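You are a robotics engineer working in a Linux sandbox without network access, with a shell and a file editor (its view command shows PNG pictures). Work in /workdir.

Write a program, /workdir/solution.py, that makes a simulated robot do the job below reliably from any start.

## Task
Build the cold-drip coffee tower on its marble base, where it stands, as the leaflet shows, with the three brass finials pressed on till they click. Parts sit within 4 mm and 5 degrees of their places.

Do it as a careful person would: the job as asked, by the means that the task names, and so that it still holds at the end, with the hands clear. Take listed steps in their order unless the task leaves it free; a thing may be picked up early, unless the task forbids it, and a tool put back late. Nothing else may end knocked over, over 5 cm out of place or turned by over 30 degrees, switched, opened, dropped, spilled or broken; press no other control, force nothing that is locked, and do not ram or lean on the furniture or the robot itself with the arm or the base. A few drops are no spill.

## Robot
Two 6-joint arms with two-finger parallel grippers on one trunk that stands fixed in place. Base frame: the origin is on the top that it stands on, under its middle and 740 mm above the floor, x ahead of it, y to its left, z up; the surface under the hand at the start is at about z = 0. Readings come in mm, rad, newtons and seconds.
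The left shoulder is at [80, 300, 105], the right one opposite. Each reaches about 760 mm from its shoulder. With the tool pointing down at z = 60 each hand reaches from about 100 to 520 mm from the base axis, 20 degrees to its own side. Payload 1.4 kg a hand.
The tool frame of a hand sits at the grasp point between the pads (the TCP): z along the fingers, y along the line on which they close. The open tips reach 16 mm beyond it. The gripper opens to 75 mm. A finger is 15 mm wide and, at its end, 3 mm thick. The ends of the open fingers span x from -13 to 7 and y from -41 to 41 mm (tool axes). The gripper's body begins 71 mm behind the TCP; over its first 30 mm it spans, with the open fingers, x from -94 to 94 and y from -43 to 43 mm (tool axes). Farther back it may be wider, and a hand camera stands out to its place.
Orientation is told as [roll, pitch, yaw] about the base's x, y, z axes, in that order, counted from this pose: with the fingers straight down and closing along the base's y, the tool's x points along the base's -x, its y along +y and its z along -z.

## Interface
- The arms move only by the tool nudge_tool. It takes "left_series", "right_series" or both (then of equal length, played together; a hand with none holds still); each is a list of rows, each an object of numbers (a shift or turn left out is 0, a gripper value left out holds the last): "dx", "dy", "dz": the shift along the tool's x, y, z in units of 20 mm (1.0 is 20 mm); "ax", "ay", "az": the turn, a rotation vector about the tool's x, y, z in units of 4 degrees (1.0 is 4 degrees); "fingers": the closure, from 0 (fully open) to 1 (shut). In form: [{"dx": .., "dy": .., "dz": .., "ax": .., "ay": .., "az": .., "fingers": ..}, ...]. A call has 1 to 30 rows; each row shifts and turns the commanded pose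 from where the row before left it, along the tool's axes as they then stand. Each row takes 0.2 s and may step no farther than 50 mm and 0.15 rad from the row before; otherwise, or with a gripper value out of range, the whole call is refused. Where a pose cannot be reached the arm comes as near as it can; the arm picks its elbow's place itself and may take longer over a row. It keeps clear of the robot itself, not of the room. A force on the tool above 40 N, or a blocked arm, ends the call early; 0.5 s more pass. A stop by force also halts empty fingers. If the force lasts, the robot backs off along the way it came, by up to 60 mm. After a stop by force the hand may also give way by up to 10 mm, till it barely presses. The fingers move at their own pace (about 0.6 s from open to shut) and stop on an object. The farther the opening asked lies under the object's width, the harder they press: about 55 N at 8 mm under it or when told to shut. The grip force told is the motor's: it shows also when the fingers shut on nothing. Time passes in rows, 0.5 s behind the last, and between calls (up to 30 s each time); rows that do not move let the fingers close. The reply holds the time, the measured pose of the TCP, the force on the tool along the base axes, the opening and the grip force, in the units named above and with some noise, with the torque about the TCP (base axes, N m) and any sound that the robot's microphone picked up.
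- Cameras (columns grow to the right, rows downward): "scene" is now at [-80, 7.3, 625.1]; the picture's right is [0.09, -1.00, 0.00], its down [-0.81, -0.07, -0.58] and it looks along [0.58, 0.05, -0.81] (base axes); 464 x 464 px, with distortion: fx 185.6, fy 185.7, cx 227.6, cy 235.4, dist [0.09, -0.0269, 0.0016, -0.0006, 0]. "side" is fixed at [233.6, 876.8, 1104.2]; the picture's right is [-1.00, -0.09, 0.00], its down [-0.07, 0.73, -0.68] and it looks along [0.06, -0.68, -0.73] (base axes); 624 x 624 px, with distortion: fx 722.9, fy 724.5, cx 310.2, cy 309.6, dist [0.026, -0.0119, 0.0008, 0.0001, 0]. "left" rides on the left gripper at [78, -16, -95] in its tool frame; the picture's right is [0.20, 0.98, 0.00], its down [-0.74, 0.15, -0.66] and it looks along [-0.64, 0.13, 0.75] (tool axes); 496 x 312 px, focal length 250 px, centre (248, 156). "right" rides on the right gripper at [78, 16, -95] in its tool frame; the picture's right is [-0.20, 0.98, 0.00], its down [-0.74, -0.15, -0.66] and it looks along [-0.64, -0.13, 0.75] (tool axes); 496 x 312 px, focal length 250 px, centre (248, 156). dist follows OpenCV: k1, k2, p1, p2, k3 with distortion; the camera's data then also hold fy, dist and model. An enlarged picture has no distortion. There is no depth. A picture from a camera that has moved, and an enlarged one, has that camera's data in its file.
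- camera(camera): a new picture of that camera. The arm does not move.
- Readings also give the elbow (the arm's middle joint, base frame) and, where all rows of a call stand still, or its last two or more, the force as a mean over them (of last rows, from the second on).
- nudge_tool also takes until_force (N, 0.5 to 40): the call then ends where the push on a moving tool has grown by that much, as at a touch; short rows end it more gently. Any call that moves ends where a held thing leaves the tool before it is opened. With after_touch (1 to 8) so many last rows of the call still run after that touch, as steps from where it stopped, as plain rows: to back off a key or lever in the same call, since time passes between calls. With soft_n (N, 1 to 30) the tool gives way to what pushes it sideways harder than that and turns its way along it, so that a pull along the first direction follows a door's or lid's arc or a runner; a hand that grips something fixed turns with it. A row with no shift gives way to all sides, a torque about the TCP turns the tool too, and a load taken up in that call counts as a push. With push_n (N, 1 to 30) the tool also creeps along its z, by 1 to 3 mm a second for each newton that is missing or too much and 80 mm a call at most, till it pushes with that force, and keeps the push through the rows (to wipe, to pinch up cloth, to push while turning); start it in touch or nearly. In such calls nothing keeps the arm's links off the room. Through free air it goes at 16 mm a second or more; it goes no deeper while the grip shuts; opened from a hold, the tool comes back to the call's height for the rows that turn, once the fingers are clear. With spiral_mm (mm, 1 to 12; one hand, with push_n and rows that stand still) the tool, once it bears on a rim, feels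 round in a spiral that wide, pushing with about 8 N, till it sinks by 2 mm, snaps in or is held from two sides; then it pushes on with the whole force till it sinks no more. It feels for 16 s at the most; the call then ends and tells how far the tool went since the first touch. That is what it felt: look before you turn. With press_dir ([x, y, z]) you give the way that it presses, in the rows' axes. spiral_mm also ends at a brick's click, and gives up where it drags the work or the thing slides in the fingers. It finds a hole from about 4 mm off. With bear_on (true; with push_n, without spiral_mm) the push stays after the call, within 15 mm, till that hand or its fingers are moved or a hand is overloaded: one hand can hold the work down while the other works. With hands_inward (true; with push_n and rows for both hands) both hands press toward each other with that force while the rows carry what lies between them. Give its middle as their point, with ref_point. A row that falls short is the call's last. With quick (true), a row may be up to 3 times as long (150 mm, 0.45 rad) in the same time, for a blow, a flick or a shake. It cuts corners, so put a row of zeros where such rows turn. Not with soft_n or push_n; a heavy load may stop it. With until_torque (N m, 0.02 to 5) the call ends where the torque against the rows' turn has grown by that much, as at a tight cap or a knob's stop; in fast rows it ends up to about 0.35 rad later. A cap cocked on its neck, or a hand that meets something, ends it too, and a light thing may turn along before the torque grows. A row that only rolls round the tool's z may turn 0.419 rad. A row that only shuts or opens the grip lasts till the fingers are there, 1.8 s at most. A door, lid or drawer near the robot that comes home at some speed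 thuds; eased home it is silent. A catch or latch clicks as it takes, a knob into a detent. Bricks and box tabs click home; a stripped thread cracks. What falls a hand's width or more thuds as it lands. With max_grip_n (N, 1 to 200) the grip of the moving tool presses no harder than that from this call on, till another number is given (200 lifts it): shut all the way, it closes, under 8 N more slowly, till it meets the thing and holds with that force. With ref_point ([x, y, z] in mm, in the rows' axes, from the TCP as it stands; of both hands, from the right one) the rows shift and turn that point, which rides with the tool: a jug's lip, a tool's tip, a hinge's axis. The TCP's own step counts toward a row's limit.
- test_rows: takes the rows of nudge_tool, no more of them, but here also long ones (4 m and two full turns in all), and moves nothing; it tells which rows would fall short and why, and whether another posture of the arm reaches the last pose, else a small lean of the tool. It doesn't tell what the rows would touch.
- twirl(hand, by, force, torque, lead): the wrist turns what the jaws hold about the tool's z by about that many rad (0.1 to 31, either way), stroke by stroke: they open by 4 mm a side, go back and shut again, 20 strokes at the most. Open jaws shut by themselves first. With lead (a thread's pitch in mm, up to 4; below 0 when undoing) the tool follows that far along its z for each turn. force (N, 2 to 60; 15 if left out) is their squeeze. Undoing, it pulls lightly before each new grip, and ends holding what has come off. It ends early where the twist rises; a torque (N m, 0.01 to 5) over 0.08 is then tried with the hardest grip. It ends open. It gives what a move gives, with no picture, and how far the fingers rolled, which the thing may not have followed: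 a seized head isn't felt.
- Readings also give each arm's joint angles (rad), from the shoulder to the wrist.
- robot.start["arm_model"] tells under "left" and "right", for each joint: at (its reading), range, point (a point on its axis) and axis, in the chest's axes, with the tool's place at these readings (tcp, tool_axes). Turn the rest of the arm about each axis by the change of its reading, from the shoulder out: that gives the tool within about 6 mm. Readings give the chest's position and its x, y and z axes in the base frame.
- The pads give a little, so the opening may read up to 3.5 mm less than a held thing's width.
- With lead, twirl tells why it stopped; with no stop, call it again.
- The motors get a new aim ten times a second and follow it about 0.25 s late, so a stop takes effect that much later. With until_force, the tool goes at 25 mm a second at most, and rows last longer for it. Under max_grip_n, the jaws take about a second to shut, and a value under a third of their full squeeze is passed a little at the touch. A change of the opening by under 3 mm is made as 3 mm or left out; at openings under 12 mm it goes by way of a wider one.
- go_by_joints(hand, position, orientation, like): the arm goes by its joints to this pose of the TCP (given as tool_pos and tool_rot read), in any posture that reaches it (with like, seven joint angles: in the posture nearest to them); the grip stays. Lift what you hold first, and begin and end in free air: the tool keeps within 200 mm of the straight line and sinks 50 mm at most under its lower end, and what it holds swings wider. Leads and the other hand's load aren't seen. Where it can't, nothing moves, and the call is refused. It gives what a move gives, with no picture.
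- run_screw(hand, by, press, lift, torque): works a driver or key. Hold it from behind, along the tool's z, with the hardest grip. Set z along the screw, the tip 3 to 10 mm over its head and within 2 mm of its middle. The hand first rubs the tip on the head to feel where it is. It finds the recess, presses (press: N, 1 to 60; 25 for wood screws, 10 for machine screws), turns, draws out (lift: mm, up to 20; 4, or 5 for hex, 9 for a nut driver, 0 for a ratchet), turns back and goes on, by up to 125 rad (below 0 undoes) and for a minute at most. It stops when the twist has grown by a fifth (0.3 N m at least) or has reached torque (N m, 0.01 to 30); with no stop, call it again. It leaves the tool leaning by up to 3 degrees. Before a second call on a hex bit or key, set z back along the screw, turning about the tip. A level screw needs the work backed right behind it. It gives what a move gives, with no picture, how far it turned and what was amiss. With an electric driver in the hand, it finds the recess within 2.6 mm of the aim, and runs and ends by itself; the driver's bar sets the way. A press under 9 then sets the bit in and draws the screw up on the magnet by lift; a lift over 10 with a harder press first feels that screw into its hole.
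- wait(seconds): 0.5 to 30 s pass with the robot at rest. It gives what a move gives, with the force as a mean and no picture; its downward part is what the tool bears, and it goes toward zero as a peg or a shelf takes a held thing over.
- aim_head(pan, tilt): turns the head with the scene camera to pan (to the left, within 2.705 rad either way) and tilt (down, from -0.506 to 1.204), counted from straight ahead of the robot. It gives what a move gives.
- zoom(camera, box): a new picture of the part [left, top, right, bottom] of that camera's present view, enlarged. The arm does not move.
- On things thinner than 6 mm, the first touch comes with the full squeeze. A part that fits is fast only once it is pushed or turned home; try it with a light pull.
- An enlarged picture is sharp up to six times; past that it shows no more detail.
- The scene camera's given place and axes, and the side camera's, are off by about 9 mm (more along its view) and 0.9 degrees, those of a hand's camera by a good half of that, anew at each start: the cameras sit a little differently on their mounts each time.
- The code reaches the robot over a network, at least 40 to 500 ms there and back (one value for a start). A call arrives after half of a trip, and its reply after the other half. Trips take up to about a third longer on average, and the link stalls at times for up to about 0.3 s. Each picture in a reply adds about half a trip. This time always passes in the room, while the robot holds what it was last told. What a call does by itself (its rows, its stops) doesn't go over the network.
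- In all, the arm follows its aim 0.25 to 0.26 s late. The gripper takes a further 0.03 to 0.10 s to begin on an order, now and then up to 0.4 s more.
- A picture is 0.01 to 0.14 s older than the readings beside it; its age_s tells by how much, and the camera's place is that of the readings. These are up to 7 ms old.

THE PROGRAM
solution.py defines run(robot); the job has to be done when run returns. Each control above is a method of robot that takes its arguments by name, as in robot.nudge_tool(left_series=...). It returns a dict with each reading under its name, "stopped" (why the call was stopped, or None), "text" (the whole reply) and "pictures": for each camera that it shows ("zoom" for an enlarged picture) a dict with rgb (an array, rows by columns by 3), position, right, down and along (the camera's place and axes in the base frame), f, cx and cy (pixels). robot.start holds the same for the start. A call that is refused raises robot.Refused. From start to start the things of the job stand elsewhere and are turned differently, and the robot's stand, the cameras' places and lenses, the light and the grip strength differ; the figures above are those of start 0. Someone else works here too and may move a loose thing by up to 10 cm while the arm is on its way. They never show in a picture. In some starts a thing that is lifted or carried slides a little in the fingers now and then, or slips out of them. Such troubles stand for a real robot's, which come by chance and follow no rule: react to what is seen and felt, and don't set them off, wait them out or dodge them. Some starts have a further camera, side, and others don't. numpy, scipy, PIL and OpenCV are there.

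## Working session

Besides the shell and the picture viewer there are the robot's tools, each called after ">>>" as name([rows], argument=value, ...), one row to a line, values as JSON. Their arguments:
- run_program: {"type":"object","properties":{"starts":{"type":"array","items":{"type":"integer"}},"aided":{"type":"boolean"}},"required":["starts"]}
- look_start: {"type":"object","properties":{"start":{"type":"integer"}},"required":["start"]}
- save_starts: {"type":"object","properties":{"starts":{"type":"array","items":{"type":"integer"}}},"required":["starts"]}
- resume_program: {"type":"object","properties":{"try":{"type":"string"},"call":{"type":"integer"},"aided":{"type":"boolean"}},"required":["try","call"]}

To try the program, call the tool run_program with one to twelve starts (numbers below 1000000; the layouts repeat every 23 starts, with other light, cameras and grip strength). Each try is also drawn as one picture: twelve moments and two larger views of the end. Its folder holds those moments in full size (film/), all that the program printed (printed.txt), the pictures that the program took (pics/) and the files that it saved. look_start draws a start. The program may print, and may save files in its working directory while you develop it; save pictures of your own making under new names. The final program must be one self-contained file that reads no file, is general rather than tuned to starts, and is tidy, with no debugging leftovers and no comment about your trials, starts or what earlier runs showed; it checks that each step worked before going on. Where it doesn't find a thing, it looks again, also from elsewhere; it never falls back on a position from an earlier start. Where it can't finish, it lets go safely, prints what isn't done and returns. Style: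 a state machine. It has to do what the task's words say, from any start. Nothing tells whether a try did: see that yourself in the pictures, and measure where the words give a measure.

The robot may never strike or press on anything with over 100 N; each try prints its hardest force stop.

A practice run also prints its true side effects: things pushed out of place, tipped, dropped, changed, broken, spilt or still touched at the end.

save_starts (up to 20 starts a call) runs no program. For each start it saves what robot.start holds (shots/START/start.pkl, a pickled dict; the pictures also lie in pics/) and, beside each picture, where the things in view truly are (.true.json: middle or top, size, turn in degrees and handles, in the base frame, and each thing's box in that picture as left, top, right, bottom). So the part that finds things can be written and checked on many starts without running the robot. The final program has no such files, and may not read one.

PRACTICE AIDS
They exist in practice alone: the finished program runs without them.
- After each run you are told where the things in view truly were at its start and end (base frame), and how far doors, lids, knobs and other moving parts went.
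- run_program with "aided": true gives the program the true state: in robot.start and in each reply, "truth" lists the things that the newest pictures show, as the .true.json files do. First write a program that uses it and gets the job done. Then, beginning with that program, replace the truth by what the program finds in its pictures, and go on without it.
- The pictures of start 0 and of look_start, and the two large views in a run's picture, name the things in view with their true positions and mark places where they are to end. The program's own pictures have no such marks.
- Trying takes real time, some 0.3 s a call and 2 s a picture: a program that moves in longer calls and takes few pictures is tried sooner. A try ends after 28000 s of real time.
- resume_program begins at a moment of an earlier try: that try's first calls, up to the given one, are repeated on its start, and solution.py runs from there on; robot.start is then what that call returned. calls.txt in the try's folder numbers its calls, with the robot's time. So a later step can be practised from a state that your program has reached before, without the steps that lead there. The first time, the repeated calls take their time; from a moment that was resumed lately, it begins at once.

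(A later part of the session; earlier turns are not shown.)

```bash
cd /workdir && cat src/d_view.py src/e_world.py
```

```text
# ---------------------------------------------------------------------------------------------------- pictures

OPPONENT_COLOURS = np.array([[0.33, 0.34, 0.33], [0.7, 0, -0.7], [-0.5, 1, -0.5]], np.float32)


class View:
    """One picture of a hand camera, with the readings that go with it."""

    def __init__(self, arm, other, readings, picture):
        self.arm, self.readings, self.picture, self.pose = arm, readings, picture, arm.camera.pose
        self.own_arm, self.other_arm = copy(arm), copy(other)
        self.image = cv2.GaussianBlur(picture['rgb'].astype(np.float32), (0, 0), 0.7) @ OPPONENT_COLOURS.T
        self.size = np.array(self.image.shape[1::-1])
        self.focal, self.centre = picture['f'], np.array([picture['cx'], picture['cy']]) - 0.5
        self.grain = max(0.6, float(np.median(norm(self.image[:, 2:] - self.image[:, :-2]))) / 2)
        self.maps = {}

    @property
    def eye(self):
        return self.pose[:3, 3]

    def project(self, points):
        """Pixels and depths of points."""
        local = (points - self.eye) @ self.pose[:3, :3]
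        return self.centre + self.focal * local[..., :2] / np.maximum(local[..., 2:], 1), local[..., 2]

    def rays(self, pixels):
        return np.c_[(pixels - self.centre) / self.focal, np.ones(len(pixels))] @ self.pose[:3, :3].T

    def frames(self, points, border=3):
        pixels, depth = self.project(points)
        return (depth > 15) & (pixels > border).all(-1) & (pixels < self.size - 1 - border).all(-1)

    def flow(self, points):
        """Pixels moved for each mm that the points move: n x 2 x 3."""
        axes, (pixels, depth) = self.pose[:3, :3].T, self.project(points)
        return (self.focal * axes[:2] - (pixels - self.centre)[:, :, None] * axes[2]) / depth[:, None, None]

    def peaks(self, pixels, normals, reach):
        """The offsets and strengths of the edges that cross the lines along the normals."""
        steps = np.arange(-reach - 2, reach + 3)
        lines = pixels[:, None] + steps[:, None] * normals[:, None]
        aside = (normals[:, ::-1] * [1, -1])[:, None]
        colours = np.mean([cv2.remap(self.image, (lines + k * aside).astype(np.float32), None, cv2.INTER_LINEAR,
                                     borderMode=cv2.BORDER_REPLICATE) for k in (-2, -0.7, 0.7, 2)], 0)
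        slope = norm(colours[:, 2:] - colours[:, :-2]) / 2
        before, here, after = slope[:, :-2], slope[:, 1:-1], slope[:, 2:]
        top = (here > before) & (here >= after)
        offsets = steps[2:-2] + np.where(top, (before - after) / np.minimum(2 * (before - 2 * here + after), -1e-6), 0)
        return offsets, top * here ** 4 / (here ** 4 + (1.8 * self.grain) ** 4) * np.minimum(here / 20, 1) ** 0.4

    def edge_maps(self, blur):
        """For eight directions, how much more edge there is at each pixel than round about it, in per cent."""
        if not self.maps:
            dx, dy = (cv2.Sobel(self.image, cv2.CV_32F, k, 1 - k, scale=1 / 8) for k in (1, 0))
            slopes = [norm(math.cos(a) * dx + math.sin(a) * dy) for a in np.arange(8) * math.pi / 8]
            edges = np.array([np.maximum(slopes[k] - 1.5 * slopes[k - 4], 0) ** 2 for k in range(8)])
            self.maps[0] = np.uint8(100 * edges / (edges + (1.8 * self.grain) ** 2))
        if blur not in self.maps:
            maps = [cv2.GaussianBlur(np.float32(edge), (0, 0), blur) for edge in self.maps[0]]
            maps = [edge - cv2.blur(edge, (8 * blur + 7,) * 2) for edge in maps]
            self.maps[blur] = np.pad(np.int8(np.rint(maps)), ((0, 0), (1, 1), (1, 1)))
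        return self.maps[blur]

    def lookup(self, maps, layers, pixels):
        """Values of maps that have an empty border, which stands for all that is outside the picture."""
        x, y = np.moveaxis(np.clip(pixels + 1.5, 0, self.size + 1).astype(np.int32), -1, 0)
        return maps[layers, y, x].astype(np.float32)


def power_of_two(blur):
    return int(2 ** np.clip(round(math.log2(blur)), 0, 3))


def direction_layers(normals):
    return np.rint(np.arctan2(normals[..., 1], normals[..., 0]) * 8 / math.pi).astype(int) % 8


class Outline:
    """The edge points that a thing of this kind and pose shows in a view, and how they move with its twist."""

    def __init__(self, view, kind, T, hidden, pitch=5):
        local_eye = apply(inverse(T), view.eye[None])[0]
        rows = kind.edges(local_eye, pitch / view.focal)
        rows = rows[view.frames(apply(T, rows[:, :3]))]
        rows = rows[~kind.hides(local_eye, rows[:, :3])]
        rows = rows[~hidden(apply(T, rows[:, :3]))]
        self.view, self.points = view, apply(T, rows[:, :3])
        self.pixels, depth = view.project(self.points)
        self.scale = view.focal / depth
        flow = view.flow(self.points)
        tangents = unit(np.einsum('nij,nj->ni', flow, rows[:, 3:] @ T[:3, :3].T))
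        self.normals = tangents[:, ::-1] * [-1, 1]
        self.drift = flow @ motion(self.points, T[:3, 3])
        self.jacobian = np.einsum('ni,nij->nj', self.normals, self.drift)

    def __len__(self):
        return len(self.points)

    def doubt(self, covariance):
        """How many pixels the edges may be off."""
        return math.sqrt(np.mean(np.sum(self.jacobian @ covariance * self.jacobian, 1)))

    def search(self, covariance):
        """The twist, among those that the covariance allows, that lays the outline best on the picture's edges."""
        root, doubt = np.linalg.cholesky(covariance), self.doubt(covariance)
        some = slice(0, None, 1 + len(self) // 300)
        layers, count = direction_layers(self.normals[some]), int(np.clip(200 * doubt, 1500, 5000))
        best, width = np.zeros((1, 6)), 1.4
        while width * doubt > 1.5:
            blur = power_of_two(width * doubt / 6)
            tries = best[CHANCE.integers(len(best), size=count)] + width * CHANCE.standard_normal((count, 6))
            tries[:len(best)] = best
            pixels = self.pixels[some] + np.tensordot(tries @ root.T, self.drift[some], (1, 2))
            score = self.view.lookup(self.view.edge_maps(blur), layers, pixels).mean(1)
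            best = tries[np.argsort(np.sum(tries ** 2, 1) * 0.004 * score.max() - score)[:count // 75]]
            width *= 0.45
        return root @ best[0]

    def equations(self, peaks, step, looseness):
        """Information matrix and vector for the twist, and the edges' support, when the outline moves by step."""
        offsets, strengths = peaks
        noise = np.hypot(0.8, 0.15 * self.scale)
        near = strengths * np.exp(-0.5 * ((offsets - (self.jacobian @ step)[:, None]) / (looseness * noise)[:, None]) ** 2)
        total = near.sum(1)
        found, belief = np.sum(near * offsets, 1) / np.maximum(total, 1e-9), total / (total + 0.12)
        weighted = self.jacobian.T * (belief / noise ** 2 * min(1, 60 / len(self)))
        return weighted @ self.jacobian, weighted @ found, belief.mean()

    def peaks(self, looseness):
        return self.view.peaks(self.pixels, self.normals, int(3 * looseness * math.hypot(0.8, 0.15 * self.scale.max())) + 1)


@dataclass
class Fit:
    """The twist that lays a thing on its edges in pictures, as information about that twist."""
    step: np.ndarray
    information: np.ndarray
    evidence: np.ndarray
    support: float
    count: int


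def fit_edges(sights, kind, T, covariance, step):
    """Fits a thing's pose to its edges. sights pairs each view with a test for hidden points; None if too few show."""
    prior = np.linalg.inv(covariance)
    for looseness in (2.5, 1.6, 1, 1):
        outlines = [Outline(view, kind, twist(T, step), hidden) for view, hidden in sights]
        outlines = [outline for outline in outlines if len(outline) > 11]
        if not outlines:
            return None
        peaks, extra = [outline.peaks(looseness) for outline in outlines], np.zeros(6)
        counts = [len(outline) for outline in outlines]
        for _ in range(3):
            matrices, vectors, supports = zip(*(o.equations(p, extra, looseness) for o, p in zip(outlines, peaks)))
            information, evidence = sum(matrices), sum(vectors)
            extra = np.linalg.solve(information + prior, evidence - prior @ step)
        evidence = evidence + information @ step
        step = step + extra
    return Fit(step, information, evidence, np.average(supports, weights=counts), sum(counts))


# ------------------------------------------------------------------------------------------------- world model

class Body:
    """A thing with a pose: in the base frame, or in the tool's frame while an arm holds it.

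    sure tells that it has been seen closely enough to know which way it lies.
    """

    def __init__(self, kind, local, slots):
        self.kind, self.local, self.slots, self.holder = kind, local, slots, None
        self.sure = True

    @property
    def pose(self):
        return self.holder.tool() @ self.local if self.holder else self.local

    @property
    def middle(self):
        return along(self.pose, self.kind.height / 2)


class World:
    """A Kalman filter over the errors of both arms and the poses of all things."""
    MODEL_ERROR = spread(0.15, 0.1 * DEG)
    SCENE_ERROR = spread(1, 0.3 * DEG)
    LEAST_SUPPORT = 0.6

    def __init__(self, reply):
        self.arms, self.things, self.bodies = [Arm('left'), Arm('right')], [], []
        self.covariance = np.zeros((0, 0))
        self.base = self.mat = None
        self.readings, self.uncharted = reply, []
        for arm in self.arms:
            arm.read(reply)
            arm.slots = self.new_slots(np.diag(arm.ERROR_SIZES ** 2))
            arm.camera = self.new_body(None, arm.camera_mount, spread(7, 0.45 * DEG), holder=arm)
            arm.fingers = self.new_body(None, pose(), spread(0.01, 1e-5), holder=arm)

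    def new_slots(self, covariance):
        self.covariance = block_diag(self.covariance, covariance)
        return np.arange(len(self.covariance) - len(covariance), len(self.covariance))

    def new_body(self, kind, T, covariance, **ties):
        body = Body(kind, T, self.new_slots(covariance))
        self.bodies.append(body)
        self.put(body, T, covariance, **ties)
        return body

    def add(self, kind, T, covariance, anchor=None):
        self.things.append(self.new_body(kind, T, covariance, anchor=anchor))
        return self.things[-1]

    def put(self, body, T, covariance, holder=None, anchor=None):
        """Gives a body a new pose, known that well in its holder's frame, from its anchor or else on its own."""
        tie = np.zeros((6, len(self.covariance)))
        if anchor:
            tie = transfer(anchor.pose[:3, 3], T[:3, 3]) @ self.sensitivity(anchor)
        body.local, body.holder = T, holder
        shared = tie @ self.covariance
        self.covariance[body.slots], self.covariance[:, body.slots] = shared, shared.T
        self.covariance[np.ix_(body.slots, body.slots)] = shared @ tie.T + covariance

    def lose(self, thing):
        """Gives up a thing that is not where it was; it may be anywhere in a box round that place."""
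        self.things.remove(thing)
        top = MAT_TOP + max(thing.kind.height, thing.kind.radius)
        self.uncharted.append(thing.middle * [1, 1, 0] + np.array([(-130, -130, -top), (130, 130, top)]))

    def loosen(self, body, covariance):
        self.covariance[np.ix_(body.slots, body.slots)] += covariance

    def strain(self, arm):
        """Allows for a touch, which bends the arm and may shift what it holds."""
        play = arm.slots[arm.PLAY]
        self.covariance[play, play] += (2 * arm.ERROR_SIZES[arm.PLAY]) ** 2
        if arm.held:
            self.loosen(arm.held, spread(0.5, 0.7 * DEG))

    def other(self, arm):
        return self.arms[arm is self.arms[0]]

    def read(self, reply):
        """Takes in new readings; as far as an arm has moved, its play is no longer known."""
        self.readings = reply
        for arm in self.arms:
            before = arm.q
            arm.read(reply)
            kept = math.exp(-max(norm(arm.q - before) - 0.004, 0) / 0.15)
            play = arm.slots[arm.PLAY]
            arm.errors[arm.PLAY] *= kept
            self.covariance[play] *= kept
            self.covariance[:, play] *= kept
            self.covariance[play, play] += (1 - kept ** 2) * arm.ERROR_SIZES[arm.PLAY] ** 2

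    def sensitivity(self, body):
        """The twist of a body in the base frame for each of the filter's unknowns."""
        matrix = np.zeros((6, len(self.covariance)))
        matrix[:, body.slots] = np.eye(6)
        if body.holder:
            tool = body.holder.tool()
            matrix[:, body.slots] = block_diag(tool[:3, :3], tool[:3, :3])
            matrix[:, body.holder.slots] = transfer(tool[:3, 3], body.pose[:3, 3]) @ body.holder.sensitivity()
        return matrix

    def relative(self, body, observer):
        """The same for the twist of a body as another body sees it."""
        return self.sensitivity(body) - transfer(observer.pose[:3, 3], body.pose[:3, 3]) @ self.sensitivity(observer)

    def doubt(self, body, observer):
        """How far the foot of a body may be off sideways, as another body sees it."""
        matrix = self.relative(body, observer)[:2]
        return math.sqrt(np.linalg.eigvalsh(matrix @ self.covariance @ matrix.T).max())

    def correct(self, matrix, fit, error):
        """The filter's update for a fit of matrix @ unknowns, which has this error beyond its noise."""
        damping = np.linalg.inv(np.eye(6) + fit.information @ error)
        information, shared = damping @ fit.information, self.covariance @ matrix.T
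        gain = shared @ np.linalg.inv(np.eye(6) + information @ matrix @ shared)
        change = gain @ damping @ fit.evidence
        self.covariance -= gain @ information @ shared.T
        self.covariance = (self.covariance + self.covariance.T) / 2
        for arm in self.arms:
            arm.errors += change[arm.slots]
        for body in self.bodies:
            body.local = twist(body.local, change[body.slots])

    def hidden_test(self, view, spared=()):
        """A function that tells which points the arms and the things, but for the spared ones, hide in this view."""
        hiders = [Placed(thing.kind, thing.pose) for thing in self.things if thing not in spared]

        def hidden(points):
            result = view.other_arm.hides(view.eye, points, own=False)
            if view.arm.fingers not in spared:
                result |= view.own_arm.hides(view.eye, points, own=True)
            for hider in hiders:
                result |= hider.hides(view.eye, points)
            return result
        return hidden

    def fit(self, view, kind, T, spared, covariance, least=12):
        """Searches a view for a shape near a pose and fits it there; None where less than least edge points show."""
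        hidden = self.hidden_test(view, spared)
        outline = Outline(view, kind, T, hidden)
        if len(outline) < least:
            return None
        return fit_edges([(view, hidden)], kind, T, covariance, outline.search(covariance))

    def measure(self, view, body, leeway=None):
        """Corrects the filter by a body's edges. Returns their support, or None where too little of it shows.

        If the body isn't where it should be, it is sought as far off as the covariance leeway allows.
        """
        view.pose = view.arm.camera.pose
        matrix = self.relative(body, view.arm.camera)
        covariance = matrix @ self.covariance @ matrix.T + self.MODEL_ERROR
        fit = self.fit(view, body.kind, body.pose, [body], covariance)
        if fit and leeway is not None:
            tie = matrix[:, body.slots]
            wide = self.fit(view, body.kind, body.pose, [body], covariance + tie @ leeway @ tie.T)
            if wide and wide.support > max(fit.support + 0.1, self.LEAST_SUPPORT):
                dbg('   WIDE', body.kind.name, round(fit.support, 2), round(wide.support, 2), wide.step[:3].round(1), (wide.step[3:] / DEG).round(1))  #dbg
                self.loosen(body, leeway)
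                fit = wide
        if fit and fit.support >= self.LEAST_SUPPORT:
            self.correct(matrix, fit, self.MODEL_ERROR)
            view.pose = view.arm.camera.pose
        return fit and fit.support

    def measure_fingers(self, view):
        """Tells the camera's place on the hand from the outline of the fingers, and whether that has worked."""
        view.arm.fingers.kind = finger_kind(view.arm.opening)
        matrix = self.relative(view.arm.fingers, view.arm.camera)
        covariance = matrix @ self.covariance @ matrix.T + self.MODEL_ERROR
        for _ in range(12):
            fit = self.fit(view, view.arm.fingers.kind, view.arm.tool(), [view.arm.fingers], covariance)
            if fit and fit.support > 0.75:
                self.correct(matrix, fit, self.MODEL_ERROR)
                return True
        return False

    def lock(self, view):
        """Corrects the arm by the whole scene; where that is farther off than expected, its errors are doubted anew."""
        arm, origin = view.arm, self.base.pose
        view.pose = arm.camera.pose
        still = [thing for thing in self.things if not thing.holder]
        scene = Kind('scene', [Placed(thing.kind, inverse(origin) @ thing.pose) for thing in still])
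        matrix, anew = self.relative(self.base, arm.camera), np.diag(np.square(0.4 * arm.ERROR_SIZES))
        covariance = matrix @ self.covariance @ matrix.T + self.SCENE_ERROR
        fit = self.fit(view, scene, origin, still, covariance, 60)
        if fit and fit.support < self.LEAST_SUPPORT:
            tie = matrix[:, arm.slots]
            wide = self.fit(view, scene, origin, still, covariance + tie @ anew @ tie.T, 150)
            if wide and wide.support > max(fit.support + 0.12, 0.55):
                self.covariance[np.ix_(arm.slots, arm.slots)] += anew
                fit = wide
                dbg('   RELOCK', wide.support, wide.step)  #dbg
        if fit and fit.support > 0.52:
            self.correct(matrix, fit, self.SCENE_ERROR)
        view.pose = arm.camera.pose
        view.locked = fit and round(fit.support, 2)  #dbg

    def observe(self, view, things, leeway=None):
        """Measures things in one view, those that fill most of it first. Returns the support for each that shows.

        leeway tells for some of them how far they may have been displaced.
        """
        self.lock(view)
        sizes = {thing: len(Outline(view, thing.kind, thing.pose, self.hidden_test(view, [thing]), 10)) for thing in things}
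        order = sorted((thing for thing in things if sizes[thing] > 5), key=sizes.get, reverse=True)
        supports = {thing: self.measure(view, thing, (leeway or {}).get(thing)) for thing in order}
        return {thing: support for thing, support in supports.items() if support is not None}

    def revisit(self, views):
        """Yields earlier views with the arms as they then stood."""
        now = self.readings
        for view in views:
            self.read(view.readings)
            yield view
            view.maps.clear()
        self.read(now)
```

```bash
cd /workdir && cat src/g_paths.py src/h_hands.py
```

```text
# --------------------------------------------------------------------------------------------- keeping clear

FAR = 60
WAY_MARGIN = 18
JOINT_LEVERS = np.array([500, 450, 400, 250, 220, 130])
LIFTING = np.array([0, -2.2, 0.6, 0, 0, 0]) / 1000
# Boxes (least and greatest x, y, z) as seen from the mat: table, mat, wall, leaflet and the two bins.
ROOM = np.array([[(-2000, -2000, -500), (2000, 2000, -MAT_TOP)],
                 [(-146, -372, -50), (124, 372, 0)],
                 [(275, -2000, -50), (2000, 2000, 2000)],
                 [(35, -900, -50), (300, -388, 330)],
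                 [(-600, -1000, -50), (50, -595, 140)],
                 [(-600, 680, -50), (50, 1100, 140)]], float)
# Boxes in the base frame: where parts may stand until they are found, and the room until the mat is.
PARTS_ANYWHERE = np.array([(200, -2000, -500), (2000, 2000, 155)], float)
ROOM_ANYWHERE = np.array([[(610, -2000, 0), (2000, 2000, 2000)], [(420, -2000, 0), (2000, -300, 330)]], float)
CAMERA_POLE = np.array([[0, 60, 0, 700, -10, 0]], float)
ARM_FOOT = np.array([[0, 42, 0, 120, 0, 0]], float)
REST = unchain(pose((250, 0, 270), turn(1, -33 * DEG) @ DOWNWARD))


def travel(a, b):
    """Roughly how far the hand moves between two sets of joint angles."""
    return norm((a - b) * JOINT_LEVERS)


def tube_rows(T, tubes):
    """Rows of centre, axis, middle radius, half wall, half height and rounding."""
    inner, outer, bottom, top, x, y = tubes.T
    middle = np.where(inner > 0, (inner + outer) / 2, 0)
    return np.c_[apply(T, np.c_[x, y, (bottom + top) / 2]), np.tile(T[:3, 2], (len(x), 1)),
                 middle, outer - middle, (top - bottom) / 2, 0 * x]


def tube_distances(points, rows):
    offsets = [points[:, k, None] - rows[:, k] for k in range(3)]
    height = sum(offset * rows[:, 3 + k] for k, offset in enumerate(offsets))
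    radius = np.sqrt(np.maximum(sum(offset * offset for offset in offsets) - height * height, 0))
    a, b = np.abs(radius - rows[:, 6]) - rows[:, 7], np.abs(height) - rows[:, 8]
    return np.hypot(np.maximum(a, 0), np.maximum(b, 0)) + np.minimum(np.maximum(a, b), 0) - rows[:, 9]


class Obstacles:
    """All that one arm has to keep clear of.

    moved gives things other poses than their own, or None to leave them out; parked has the other arm at its rest;
    wary counts in the places where things that have not been found may be.
    """

    def __init__(self, world, arm, moved=None, parked=False, wary=True):
        self.arm = arm
        poses = {thing: thing.pose for thing in world.things if thing.holder is not arm} | (moved or {})
        rows = [tube_rows(T, thing.kind.tubes) for thing, T in poses.items() if T is not None]
        other = world.other(arm)
        q, hand = REST if parked else other.q, other.hand_spheres(other.opening)[::2]
        centres, radii = other.link_spheres(q)
        centres, radii = np.vstack([centres, apply(other.tool(q), hand[:, :3])]), np.r_[radii, hand[:, 3] + 10]
        rows += [tube_rows(pose(), CAMERA_POLE), tube_rows(other.foot, ARM_FOOT),
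                 np.c_[centres, np.zeros((len(radii), 6)), radii]]
        self.rows = np.vstack(rows).astype(np.float32)
        self.rooms = [(inverse(world.mat.pose), ROOM) if world.mat else (pose(), ROOM_ANYWHERE)]
        self.rooms += [(pose(), box[None]) for box in world.uncharted if wary]

    def distance(self, points):
        """From points (... x n x 3) to the nearest obstacle; exact up to FAR."""
        shape, points = points.shape[:-1], points.reshape(-1, 3)
        result = np.full(len(points), 2.0 * FAR, np.float32)
        for site, boxes in self.rooms:
            local = apply(site, points).astype(np.float32)
            for low, high in boxes.astype(np.float32):
                if (np.maximum(low - local.max(0), local.min(0) - high) < 2 * FAR).all():
                    beyond = np.maximum(low - local, local - high)
                    result = np.minimum(result, norm(np.maximum(beyond, 0)) + np.minimum(beyond.max(1), 0))
        for start in range(0, len(points), 1000):
            some = points[start:start + 1000].astype(np.float32)
            near = tube_distances(some.mean(0)[None], self.rows)[0] < norm(some - some.mean(0)).max() + FAR
            nearest = tube_distances(some, self.rows[near]).min(1, initial=2 * FAR)
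            result[start:start + 1000] = np.minimum(result[start:start + 1000], nearest)
        return result.reshape(shape)

    def clearance(self, q, opening, load=None):
        """The gap that the arm keeps at each row of joint angles; load holds spheres in the tool's frame."""
        return np.minimum(*self.gaps(q, opening, load))

    def gaps(self, q, opening, load=None):
        """The same for the fingers and for all the rest."""
        spheres = self.arm.hand_spheres(opening)
        spheres = spheres if load is None else np.vstack([spheres, load])
        points = apply(self.arm.tool(q), spheres[:, :3])
        centres, radii = self.arm.link_spheres(q)
        gaps = self.distance(np.concatenate([points, centres], 1)) - np.r_[spheres[:, 3], radii]
        foot = tube_distances(points.reshape(-1, 3), tube_rows(self.arm.foot, ARM_FOOT)).reshape(len(q), -1)
        upper_arm = norm(points[:, ::3, None] - centres[:, None, -6:]).min(2) - radii[-1] - spheres[::3, 3]
        fingers, rest = np.split(gaps, [2 * len(FINGER_SPHERES)], 1)
        return fingers.min(1, initial=FAR), np.c_[rest, foot - spheres[:, 3], upper_arm].min(1, initial=FAR)


def line(a, b):
    """Joint angles from a to b, some 8 mm apart."""
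    return np.linspace(a, b, 2 + int(travel(a, b) / 8))


def route(clearance, start, goal):
    """Joint angles of a free way from start to goal, or None.

    The way keeps WAY_MARGIN off all things, less near an end that has less room. It is the shortest one over
    random postures, of which more are drawn for as long as none is free.
    """
    ends = np.array([start, goal])
    room = clearance(ends)

    def free(q):
        needed = (room - 0.15 * np.abs(room) - 0.5 + 0.12 * travel(q[:, None], ends)).min(1)
        return clearance(q) >= np.minimum(needed, WAY_MARGIN)

    nodes, verdicts = ends, {}
    for _ in range(5):
        costs = travel(nodes[:, None], nodes) + 40
        for (i, j), passable in verdicts.items():
            costs[i, j] = costs[j, i] = costs[i, j] * passable
        for _ in range(120):
            before = dijkstra(costs, indices=1, return_predecessors=True)[1]
            way = [0]
            while way[-1] > 1 or len(way) == 1:
                way.append(before[way[-1]])
            if way[-1] != 1:
                break
            legs = list(zip(way[:-1], way[1:]))
            for i, j in legs:
                if (i, j) not in verdicts:
                    verdicts[i, j] = free(line(nodes[i], nodes[j])).all()
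                if not verdicts[i, j]:
                    costs[i, j] = costs[j, i] = 0
                    break
            else:
                return np.vstack([line(nodes[i], nodes[j])[1:] for i, j in legs])
        share, width = CHANCE.choice([0, 0, 0.5, 1, 1], (90, 1)), CHANCE.choice([25, 60, 120], (90, 1))
        drawn = start + share * (goal - start) + width * (CHANCE.standard_normal((90, 6)) / JOINT_LEVERS + LIFTING)
        drawn = np.clip(drawn, JOINT_LOW + 0.06, JOINT_HIGH - 0.06)
        drawn = drawn[(slack(drawn) > 0.03) & free(drawn)]
        nodes = np.vstack([nodes, drawn[np.argsort(-clearance(drawn), kind='stable')[:30]]]) if len(drawn) else nodes
    return None


def viewpoint(world, arm, target, size, distance, elevation, unlike=(), moved=None):
    """Joint angles from which the arm's camera sees a ball of this size well, or None.

    The view is to be near the given distance and elevation and from another side than the points in unlike.
    """
    far, high, around, roll = grid(distance * np.array([0.75, 1, 1.3, 1.7]), np.arange(5, 80, 10) * DEG,
                                   np.arange(0, 360, 15) * DEG, np.arange(-90, 91, 30) * DEG)
    R = turn(2, around) @ turn(1, high + math.pi / 2) @ turn(2, roll + math.pi / 2)
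    eyes = target - far[:, None] * R[..., 2]
    q = arm.joints(pose(eyes, R @ turn(0, -17 * DEG)) @ inverse(arm.camera.local))
    cost = 1.5 * np.abs(np.log(far / distance)) + 1.2 * np.abs(high - elevation) + travel(q, arm.q) / 1500
    for point in unlike:
        cost += 2 * np.maximum(0.9 - angle_between(eyes - target, point - target), 0)
    order = [i for i in np.argsort(cost + 1e3 * (slack(q) < 0.06))[:500] if slack(q[i]) >= 0.06]
    if not order:
        return None
    q, eyes, R, cost = q[order], eyes[order], R[order], cost[order]
    room = Obstacles(world, arm).clearance(q, FULL_OPENING)
    cost = cost + np.maximum(40 - room, 0) / 30 + 1e3 * (room < 22)
    aims = target + 0.35 * size * (R[:, None, :, 0] * np.array([-1, -0.5, 0, 0.5, 1])[:, None])
    reach = unit(eyes[:, None] - aims)[:, :, None] * np.arange(0.6 * size + 8, 240, 11)[:, None]
    blocked = Obstacles(world, arm, moved, wary=False).distance(aims[:, :, None] + reach).min(2) < 1
    cost = cost + 2.5 * blocked.mean(1)
    return q[np.argmin(cost)] if cost.min() < 100 else None


# ------------------------------------------------------------------------------------------------------ moving

PICTURE_SIZE = np.array([496, 312])
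FOCAL_LENGTH = 250
FRICTION_LAG = np.array([0.14, 0.2, 0.17, 0.2, 0.18, 0.2]) * DEG
MOST_SAG = np.array([1.5, 2, 2, 4, 4, 3]) * DEG


class Setback(Exception):
    """A step did not go as planned; the job goes on from what is then seen."""


class Hands:
    """Moves the arms, works the fingers and takes pictures; all readings go into the world model."""

    def __init__(self, robot, world):
        self.robot, self.world = robot, world
        self.heard, self.settled = '', False
        for arm in world.arms:
            arm.command = arm.q

    def call(self, control, **arguments):
        reply = getattr(self.robot, control)(**arguments)
        self.settled = control == 'wait'
        self.world.read(reply)
        dbg_call(self, control, arguments, reply)  #dbg
        self.heard += str(reply.get('heard', ''))
        return reply

    def play(self, arm, commands, pause=1, **options):
        """Plays one row for each set of commanded joint angles. Tells whether all of them ran."""
        commands = np.vstack([arm.command, commands])
        steps = between(arm.nominal(commands[:-1]), arm.nominal(commands[1:]))
        counts = np.ceil(np.maximum(norm(steps[:, :3]) / 46, norm(steps[:, 3:]) / 0.14) + 1e-9).astype(int)
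        legs = [np.linspace(a, b, count + 1)[1:] for a, b, count in zip(commands, commands[1:], counts)]
        poses = arm.nominal(np.vstack([arm.command] + legs))
        steps = between(pose(), inverse(poses[:-1]) @ poses[1:]) / np.repeat([20, 4 * DEG], 3)
        rows = [dict(zip(('dx', 'dy', 'dz', 'ax', 'ay', 'az'), map(float, step))) for step in steps]
        rows += [{'dx': 0.0}] * pause
        for first in range(0, len(rows), 30):
            reply = self.call('nudge_tool', **{f'{arm.side}_series': rows[first:first + 30]}, **options)
            if reply['stopped'] or any('out of reach' in key for key in reply):
                arm.command = arm.q
                return False
        arm.command = commands[-1]
        return True

    def follow(self, arm, way, push=0, learn=0.5):
        """Plays one row for each set of joint angles, with the command ahead by as much as the soft joints trail.

        They trail by their friction, by the sag under a load, which is learnt from where they come to rest, and
        by what it takes to push down with a force of push.
        """
        onward = way[-1] - np.vstack([arm.q, way])[max(-len(way) - 1, -3)]
        lead = arm.sag + FRICTION_LAG * np.tanh(onward / (0.15 * DEG)) + push * arm.lead_per_newton(way[-1])
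        share = np.minimum(np.arange(1, len(way) + 1) / min(len(way), 4), 1)[:, None]
        commands = way + share * lead + (1 - share) * (arm.command - arm.q)
        done = self.play(arm, np.clip(commands, JOINT_LOW + 0.004, JOINT_HIGH - 0.004))
        arm.sag = np.clip(arm.sag + done * learn * (way[-1] - arm.q), -MOST_SAG, MOST_SAG)
        return done

    def go(self, arm, goal):
        if not self.try_to_go(arm, goal):
            raise Setback(f'the {arm.side} arm has no free way')

    def try_to_go(self, arm, goal):
        """Takes the arm, with what it holds, to these joint angles; it goes faster where there is more room.

        Tells whether there was a free way.
        """
        load = load_spheres(arm.held.kind, arm.held.local) if arm.held else None
        outside = Obstacles(self.world, arm).clearance(arm.q[None], arm.opening, load)[0] > 0
        obstacles = Obstacles(self.world, arm, wary=outside)

        def clearance(q):
            return obstacles.clearance(q, arm.opening, load)

        way = route(clearance, arm.q, goal)
        if way is None:
            return False
        way = np.vstack([arm.q, way])
        poses, pace, chosen = arm.nominal(way), np.clip(clearance(way), 9, 45), [0]
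        for i in range(1, len(way) - 1):
            step = between(poses[chosen[-1]], poses[i + 1])
            limit = min(pace[chosen[-1]:i + 2].min(), 12 + 0.5 * travel(way[i], goal), 12 * len(chosen))
            if norm(step[:3]) + 100 * norm(step[3:]) > limit or norm(step[3:]) > 0.12:
                chosen.append(i)
        if not self.follow(arm, way[chosen[1:] + [-1]]):
            raise Setback(f'the {arm.side} arm was stopped on its way')
        return True

    def park(self, arm):
        if travel(arm.q, REST) > 30:
            self.go(arm, REST)

    def slide(self, arm, T, pace=8, **options):
        """Moves the tool straight to a true pose, by pace mm a row. Tells whether nothing stopped it."""
        step = between(arm.tool(), T)
        count = max(1, math.ceil(norm(step[:3]) / pace), math.ceil(norm(step[3:]) / 0.05))
        return self.follow(arm, arm.joints(twist(arm.tool(), np.linspace(0, 1, count + 1)[1:, None] * step)), **options)

    def steer(self, arm, T, tolerance, tries=3, pace=8):
        """Slides the tool to a pose, and again for as long as it is off by more than the tolerance."""
        for _ in range(tries):
            error = between(arm.tool(), T)
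            dbg('   steer', error[:3].round(1), (error[3:] / DEG).round(1))  #dbg
            if max(norm(error[:2]), abs(error[2]) / 2, norm(error[3:]) / (2 * DEG)) < tolerance:
                break
            if not self.slide(arm, T, pace):
                raise Setback(f'the {arm.side} hand was stopped')

    def set_fingers(self, arm, opening, **options):
        if abs(opening - arm.opening) > 1.5:
            closure = float(np.clip(1 - opening / FULL_OPENING, 0, 1))
            self.call('nudge_tool', **{f'{arm.side}_series': [{'fingers': closure}]}, **options)

    def picture(self, arm, points=None):
        """A view from the arm's camera: all of it, or enlarged to what frames the points."""
        if not self.settled:
            self.call('wait', seconds=0.5)
        box = None if points is None else framing(apply(inverse(arm.camera.pose), points))
        if box:
            picture = self.robot.zoom(camera=arm.side, box=box)['pictures']['zoom']
        else:
            picture = self.robot.camera(camera=arm.side)['pictures'][arm.side]
        DBG['calls'] += 1  #dbg
        return View(arm, self.world.other(arm), self.world.readings, picture)


def framing(points):
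    """The box of a hand camera's picture that frames points given in its axes; None if that is nearly all of it."""
    pixels = PICTURE_SIZE / 2 + FOCAL_LENGTH * points[:, :2] / np.maximum(points[:, 2:], 20)
    low, high = np.clip([pixels.min(0), pixels.max(0)], 0, PICTURE_SIZE)
    share = max(((high - low) / PICTURE_SIZE).max(), 0.2)
    if share > 0.9:
        return None
    half = share * PICTURE_SIZE / 2
    middle = np.clip((low + high) / 2, half, PICTURE_SIZE - half)
    return np.r_[middle - half, middle + half].clip(0).tolist()


def load_spheres(kind, local):
    spheres = kind.spheres()
    return np.c_[apply(local, spheres[:, :3]), spheres[:, 3]]
```

```bash
cd /workdir && cat src/i_grasps.py src/j_eyes.py
```

```text
# ------------------------------------------------------------------------------------------------------ grasps

SLANT_STEP = 5 * DEG
SLANTS = np.arange(-180 * DEG, 179 * DEG, SLANT_STEP)
SPINS = np.arange(0, 359 * DEG, 15 * DEG)
HOVER = 14
STAND_OFF = 40


@dataclass
class Handling:
    """How a kind of part is handled.

    grips are (height on its axis, width there, mm toward the fingertips, mm off its axis), the best one first.
    depth is how far it goes into its seat and proud how far short of that it may stop, squeeze the force of the grip,
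    room the gap at each open finger, leeway and fall how far it may be tilted and above its seat when it is let go,
    period the spin after which it fits again, and press the most force that it may take to snap it home.
    """
    grips: list
    depth: float
    proud: float = 2.5
    squeeze: float = 200
    room: float = 8
    leeway: float = 0
    fall: float = 0
    period: float = SPINS[1]
    press: float = 0

    @property
    def opening(self):
        return min(self.grips[0][1] + 2 * self.room, FULL_OPENING)

    @property
    def rise(self):
        return min(self.depth, 35) + HOVER

    def holds(self, opening):
        """Whether shut fingers that read this opening have the part by its grip."""
        return -7 < opening - self.grips[0][1] < 4


POST_HANDLING = Handling([(height, 18.6, 3, 0) for height in (58, 75, 92)], depth=11)
HANDLING = {
    CARAFE: Handling([(80, 52.6, 5, 0)], depth=3, squeeze=30, room=10),
    LONG_POST: POST_HANDLING,
    SHORT_POST: POST_HANDLING,
    SHELF: Handling([(8, 57, 8, 47), (8, 57, 8, -47)], depth=PIN_LENGTH, room=7.5, period=120 * DEG),
    CUP: Handling([(70, 56, 0, 0)], depth=STEP, squeeze=30, room=9),
    FILTER: Handling([(42, 14, 9, 0)], depth=55, room=5, fall=6),
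    SCREEN: Handling([(21, 30, 9, 0)], depth=5),
    FINIAL: Handling([(17, 22, 8, 0), (17, 22, 11.5, 0)], depth=11, proud=4.5, room=6.5, press=26),
    TANK: Handling([(68, 56, 0, 0), (88, 56, 0, 0)], depth=STEP, squeeze=30, room=9),
    LID: Handling([(26.5, 19.6, 8, 0)], depth=7, proud=4, leeway=16 * DEG),
}


def putting_by(kind):
    """The handling for setting a part down on its way; it may be tilted so far that its far end drops a little."""
    leeway = min(math.atan(11 / max(kind.radius, kind.height / 2)), 21 * DEG)
    return replace(HANDLING[kind], depth=0, proud=8, leeway=leeway, fall=0, period=SPINS[1], press=0)


@dataclass
class Plan:
    """One arm's way to move a part: grasp is the tool's pose in the part's frame; rest is a stop on the way."""
    cost: float = np.inf
    arm: Arm = None
    part: Body = None
    grasp: np.ndarray = None
    rest: np.ndarray = None


def cheapest(plans):
    """The best of the plans, or None if none of them can be done."""
    return min((plan for plan in plans if np.isfinite(plan.cost)), key=lambda plan: plan.cost, default=None)


def grasp_poses(kind):
    """The tool's poses in a part's frame, by grip, slant and spin, and what each grip and slant costs."""
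    grips = np.array(HANDLING[kind].grips, float)
    height, _, pad, offset = grips.T
    centres, tips = pose(np.c_[0 * pad, offset, height]), pose(-pad[:, None] * UP)
    grasps = centres[:, None] @ pose(R=turn(1, -SLANTS) @ DOWNWARD) @ tips[:, None]
    costs = 0.4 * np.abs(SLANTS - 45 * DEG) + 0.25 * np.arange(len(grips))[:, None] * (offset[:, None] == 0)
    return pose(R=turn(2, SPINS)) @ grasps[:, :, None], costs


def stance_costs(obstacles, tools, opening, rise, press=0):
    """What it costs the arm to work at these tool poses, rise mm above them and pressing down; inf where it can't."""
    arm, shape, tools = obstacles.arm, tools.shape[:-2], tools.reshape(-1, 4, 4)
    costs = np.full(len(tools), np.inf)
    q = arm.joints(tools)
    lead = press * arm.lead_per_newton(q) if press else 0 * q
    room = np.min([slack(q), slack(arm.joints(shifted(tools, rise * UP))), slack(q + lead) + 0.04], 0)
    lowest = apply(tools, arm.bulk[:, :3])[..., 2] - arm.bulk[:, 3]
    able = np.flatnonzero((room > 0.025) & (lowest.min(1) > 0))
    if len(able):
        fingers, rest = obstacles.gaps(q[able], opening)
        cost = (0.04 / (room[able] - 0.01) + 1.5 * np.exp(-fingers / 3) + 3 * np.exp(-rest / 10)
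                + 0.15 * np.sum(q[able, 4:] ** 2, 1) + 2 * np.abs(lead[able]).max(1))
        costs[able] = np.where((fingers > -1) & (rest > 2), cost, np.inf)
    return costs.reshape(shape)


def station(world, arm, part, T, wanted=None, press=0):
    """The stance costs for all grasps of a part at this pose, or for the wanted grips and slants alone."""
    handling, (grasps, _) = HANDLING[part.kind], grasp_poses(part.kind)
    costs = np.full(grasps.shape[:3], np.inf)
    wanted = np.ones(grasps.shape[:2], bool) if wanted is None else wanted
    if wanted.any():
        obstacles = Obstacles(world, arm, {part: T}, parked=True, wary=False)
        costs[wanted] = stance_costs(obstacles, T @ grasps[wanted], handling.opening, handling.rise, press)
    return costs


def arrival(world, arm, part, seat, handling):
    """What it costs to bring a part in each grasp to a seat: it may be spun on the way, and tilted a little."""
    costs = station(world, arm, part, shifted(seat, handling.fall * UP), press=handling.press)
    costs = np.min([np.roll(costs, k, 2) for k in range(0, len(SPINS), round(handling.period / SPINS[1]))], 0)
    reach = int(handling.leeway / SLANT_STEP)
    return np.min([np.roll(costs, k, 1) + 0.5 * abs(k) for k in range(-reach, reach + 1)], 0)


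def best_grasp(world, arm, part, onward, failed, rest=None):
    """The plan for the grasp that costs least, with what it costs onward; grasps like the failed ones cost more."""
    grasps, preference = grasp_poses(part.kind)
    costs = onward + preference[..., None] + station(world, arm, part, part.pose, np.isfinite(onward).any(2))
    for plan in failed:
        if plan.arm is arm and plan.part is part:
            costs += 0.7 * np.exp(-np.square(angle_between(grasps[..., :3, 2], plan.grasp[:3, 2]) / (20 * DEG)))
    index = np.unravel_index(np.argmin(costs), costs.shape)
    return Plan(costs[index], arm, part, grasps[index], rest)


def plan_move(world, parts, seat, failed):
    """The cheapest way to bring one of these parts, all of one kind, straight to the seat; None if there is none."""
    plans = []
    for arm in world.arms:
        onward = arrival(world, arm, parts[0], seat, HANDLING[parts[0].kind])
        plans += [best_grasp(world, arm, part, onward, failed) for part in parts]
    return cheapest(plans)


def resting_places(world, part):
    """Poses in which a part can be put by: at free spots of the table, and on empty holders if it is wide and flat."""
    kind, site = part.kind, world.mat.pose
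    taken = np.vstack([tube_rows(thing.pose, thing.kind.tubes) for thing in world.things if thing is not part])
    spots = np.transpose(grid(np.arange(-230, 100, 15), np.arange(-345, 346, 15)))
    off_mat = np.maximum(ROOM[1, 0, :2] - spots, spots - ROOM[1, 1, :2]).max(1)
    spots = apply(site, np.c_[spots, -MAT_TOP * (off_mat > 0)])
    room = np.minimum(tube_distances(spots + 20 * UP, taken).min(1), 2 * np.abs(off_mat)).clip(None, 110)
    places = []
    for handy in ((230, 0, 0), (330, 250, 0), (330, -250, 0)):
        best = np.argmax(room - 0.3 * norm(spots - handy))
        if room[best] > max(kind.radius, kind.height / 2) + 10:
            places += list(shifted(kind.stances(8), spots[best]))
    if kind in (LID, SCREEN):
        tops = site @ pose([(*at, HOLDER_TOP) for at in HOLDERS])
        places += [top for top in tops if tube_distances(along(top, 8)[None], taken).min() > 22]
    return places


def stopovers(world, part, seat):
    """Yields the resting places for a part, each with what it costs to take it on from there to its seat."""
    onward = {arm: arrival(world, arm, part, seat, HANDLING[part.kind]) for arm in world.arms}
    for rest in resting_places(world, part):
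        yield rest, min((costs + station(world, arm, part, rest, np.isfinite(costs).any(2))).min()
                        for arm, costs in onward.items())


def plan_detour(world, part, seat, failed):
    """The cheapest way to put a part by so that a new grasp takes it to its seat; None if there is none."""
    return cheapest(best_grasp(world, arm, part, cost + arrival(world, arm, part, rest, putting_by(part.kind)), failed, rest)
                    for rest, cost in stopovers(world, part, seat) if np.isfinite(cost) for arm in world.arms)


def plan_placing(world, arm, seat, handling):
    """What it costs the arm to set what it holds on a seat, and the best pose for it, seen from the seat."""
    part, R = arm.held, seat[:3, :3]
    reach = int(handling.leeway / (2 * DEG))
    spins, tilts = grid(np.arange(0, 359 * DEG, handling.period), np.arange(-reach, reach + 1) * 2 * DEG)
    turns = turn(2, spins) @ rotation(tilts[:, None] * unit(part.local[1, :3] * [1, 1, 0]))
    lifts = (part.kind.foot_height(angle_between((R @ turns)[..., 2], UP))
             - part.kind.foot_height(angle_between(R[:, 2], UP)))
    fits = pose(lifts[:, None] * R[2], turns)
    tools = shifted(seat @ fits, handling.fall * UP) @ inverse(part.local)
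    costs = stance_costs(Obstacles(world, arm, parked=True, wary=False), tools, arm.opening + handling.room,
                         handling.depth - handling.fall + HOVER / 2, handling.press)
    costs += 0.15 * np.abs(tilts) / DEG
    return costs.min(), fits[np.argmin(costs)]


def plan_putting_by(world, plan, seat):
    """The plan changed so that what its arm holds is set down, best where it can be taken on; None if it can't be."""
    handling = putting_by(plan.part.kind)
    return cheapest(replace(plan, cost=min(cost, 30) + plan_placing(world, plan.arm, rest, handling)[0], rest=rest)
                    for rest, cost in stopovers(world, plan.part, seat))


def stand_off(world, arm, tool, opening):
    """A pose of the tool from which the open hand comes to this pose, or to which it leaves, on a free straight line."""
    angles = np.arange(-60, 61, 15) * DEG
    ways = np.outer(np.sin(angles), tool[:3, 0]) - np.outer(np.cos(angles), tool[:3, 2])
    lengths = np.array([0.15, 0.3, 0.5, 0.75, 1]) * STAND_OFF
    poses = shifted(tool, ways[:, None] * lengths[:, None])
    q = arm.joints(poses.reshape(-1, 4, 4))
    fingers, rest = (gaps.reshape(len(ways), -1) for gaps in Obstacles(world, arm, wary=False).gaps(q, opening))
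    costs = (np.sum(np.exp(-fingers / 3) + 2 * np.exp(-rest / 8), 1) + 0.1 * np.abs(angles)
             + 100 * np.maximum(0.04 - slack(q), 0).reshape(len(ways), -1).max(1))
    return poses[np.argmin(costs), -1]


# ----------------------------------------------------------------------------------------------------- looking

KIT = {SHELF: 2, TANK: 1, CUP: 1, LONG_POST: 3, SHORT_POST: 3, CARAFE: 1, LID: 1, FILTER: 1, SCREEN: 1, FINIAL: 3}
# Spots on the table that the left camera looks at in a survey; the right one takes their mirror images.
SURVEY_SPOTS = [(420, 20), (420, 20), (520, 200), (480, 380), (480, 380), (300, 380), (220, 200), (220, -60)]


def frame_round(kind, poses, margin):
    """Points that a picture has to frame to show a thing at all these poses with a margin."""
    spheres = kind.spheres()
    points = apply(np.array(poses), spheres[:, :3]).reshape(-1, 1, 3)
    return (points + (margin + spheres[:, 3].max()) * np.r_[LEVEL, -LEVEL]).reshape(-1, 3)


class Eyes:
    """Aims the hand cameras and brings what they see into the world model."""

    def __init__(self, hands):
        self.hands, self.world = hands, hands.world
        self.aims = []

    def missing(self):
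        """How many parts of each kind have not been found."""
        counts = {kind: count - sum(thing.kind is kind for thing in self.world.things) for kind, count in KIT.items()}
        return {kind: count for kind, count in counts.items() if count}

    def aim(self, arm, spot, size, distance, elevation, unlike=(), spared=()):
        """Takes the camera to where it sees a spot from another side than before. Tells whether there is such a place."""
        for _ in range(3):
            earlier = [eye for aimed, eye in self.aims if norm(aimed - spot) < 30][-3:]
            q = viewpoint(self.world, arm, spot, size, distance, elevation, [*unlike, *earlier], dict.fromkeys(spared))
            if q is None:
                break
            self.aims.append((spot, (arm.tool(q) @ arm.camera.local)[:3, 3]))
            if self.hands.try_to_go(arm, q):
                self.hands.set_fingers(arm, FULL_OPENING)
                return True
        return False

    def look(self, arm, things, points=None, leeway=None):
        """Takes a picture and measures the things in it. Returns the support for each that shows."""
        view = self.hands.picture(arm, points)
        supports = self.world.observe(view, things, leeway)
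        dbg_view(self.world, view, things, supports)  #dbg
        return supports

    def nearest_arm(self, spot):
        """The arm that is to look at a spot, with the other one out of its way."""
        arm = min(self.world.arms, key=lambda arm: norm(arm.foot[:3, 3] - spot) + CHANCE.uniform(0, 120))
        self.hands.park(self.world.other(arm))
        return arm

    def survey(self):
        """Looks over the whole table with both arms for the base and for all parts that are missing."""
        world, views = self.world, []
        world.uncharted = [PARTS_ANYWHERE]
        for arm in world.arms:
            self.hands.park(world.other(arm))
            views += [self.hands.picture(arm) for x, y in SURVEY_SPOTS
                      if self.aim(arm, np.array([x, arm.sign * y, 20]), 100, 310, 52 * DEG)]
        dbg_views(views)  #dbg
        if not world.base:
            self.calibrate(views)
            self.find_base(views)
        self.search(views)
        world.uncharted = []

    def calibrate(self, views):
        """Learns each camera's colour cast, and its place on the hand from the fingers, which all its views share."""
        for arm in self.world.arms:
            own = [view for view in views if view.arm is arm]
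            if len(own) < 3:
                raise Setback(f'the {arm.side} camera has too few views')
            arm.colour_cast = colour_cast(own)
            blend = dict(own[0].picture, rgb=np.mean([view.picture['rgb'] for view in own], 0))
            if not self.world.measure_fingers(View(arm, self.world.other(arm), None, blend)):
                raise Setback(f'the {arm.side} camera does not make out its fingers')

    def find_base(self, views):
        """Finds the marble base by its colour and rim, then its pins; the mat lies square under it."""
        world = self.world
        for view in world.revisit(views):
            view.pose = view.arm.camera.pose
        search = Search(world, views)
        for poses in search.suspects(BARE_BASE, 4):
            T = pose(poses[0][:3, 3])
            sights = search.sights(BARE_BASE, T, 5)
            fits = [world.fit(view, BARE_BASE, T, [], spread(20, 3 * DEG)) for view, _ in sights]
            dbg('   base?', T[:3, 3], [fit and round(fit.support, 2) for fit in fits])  #dbg
            if sum(fit.support > 0.66 for fit in fits if fit) > 2:
                break
        else:
            raise Setback('the marble base is not in sight')
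        world.base = base = world.add(BARE_BASE, T, spread(20, 0.05 * DEG, 0.5, 2 * DEG))
        for view in world.revisit([view for view, _ in sights] + views):
            world.measure(view, base)
        world.mat = world.add(MAT, pose(base.pose[:3, 3]), spread(3, 0.01 * DEG, 0.1, 1 * DEG), anchor=base)
        for view in world.revisit(views):
            world.observe(view, [base, world.mat])
        spun = base.pose @ pose(R=turn(2, np.arange(-60, 60, 2) * DEG))
        matches = [sum(search.edge_match([sight], BASE, T, FINE_SHIFTS, 1).max() for sight in sights) for T in spun]
        base.kind, base.local = BASE, spun[np.argmax(matches)]
        dbg('   base', base.pose[:3, 3], 'spin', np.argmax(matches) * 2 - 60, np.round(np.max(matches) - np.percentile(matches, [90, 50]), 2))  #dbg
        for view in world.revisit(view for view, _ in sights):
            world.observe(view, [base, world.mat])

    def search(self, views):
        """Finds the missing parts in the views and measures them there."""
        world = self.world
        for view in world.revisit(views):
            world.lock(view)
        search = Search(world, views)
        found = [thing for kind, count in self.missing().items() for thing in search.find(kind, count)]
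        for view in world.revisit(views):
            supports = world.observe(view, found)
            dbg_view(world, view, found, supports)  #dbg
        return found

    def search_round(self, box):
        """Looks from three sides for what has gone astray in an uncharted box."""
        spot = box.mean(0) + 20 * UP
        arm = self.nearest_arm(spot)
        views = [self.hands.picture(arm) for _ in range(3) if self.aim(arm, spot, 160, 290, 55 * DEG)]
        dbg_views(views)  #dbg
        if views:
            self.search(views)

    def inspect(self, thing):
        """Takes a close look at a thing to tell how it lies; it is lost if that doesn't show it."""
        world, kind = self.world, thing.kind
        arm = self.nearest_arm(thing.middle)
        if not self.aim(arm, thing.middle, max(kind.height, 2 * kind.radius), 190, 50 * DEG, spared=[thing]):
            thing.sure = True
            return
        self.look(arm, [])
        view = self.hands.picture(arm, frame_round(kind, [thing.pose], 22))
        dbg_views([view])  #dbg
        world.lose(thing)
        for thing in Search(world, [view]).find(kind, 1):
            world.measure(view, thing)
            dbg_view(world, view, [thing], {})  #dbg
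            thing.sure = True
            world.uncharted.pop()
```

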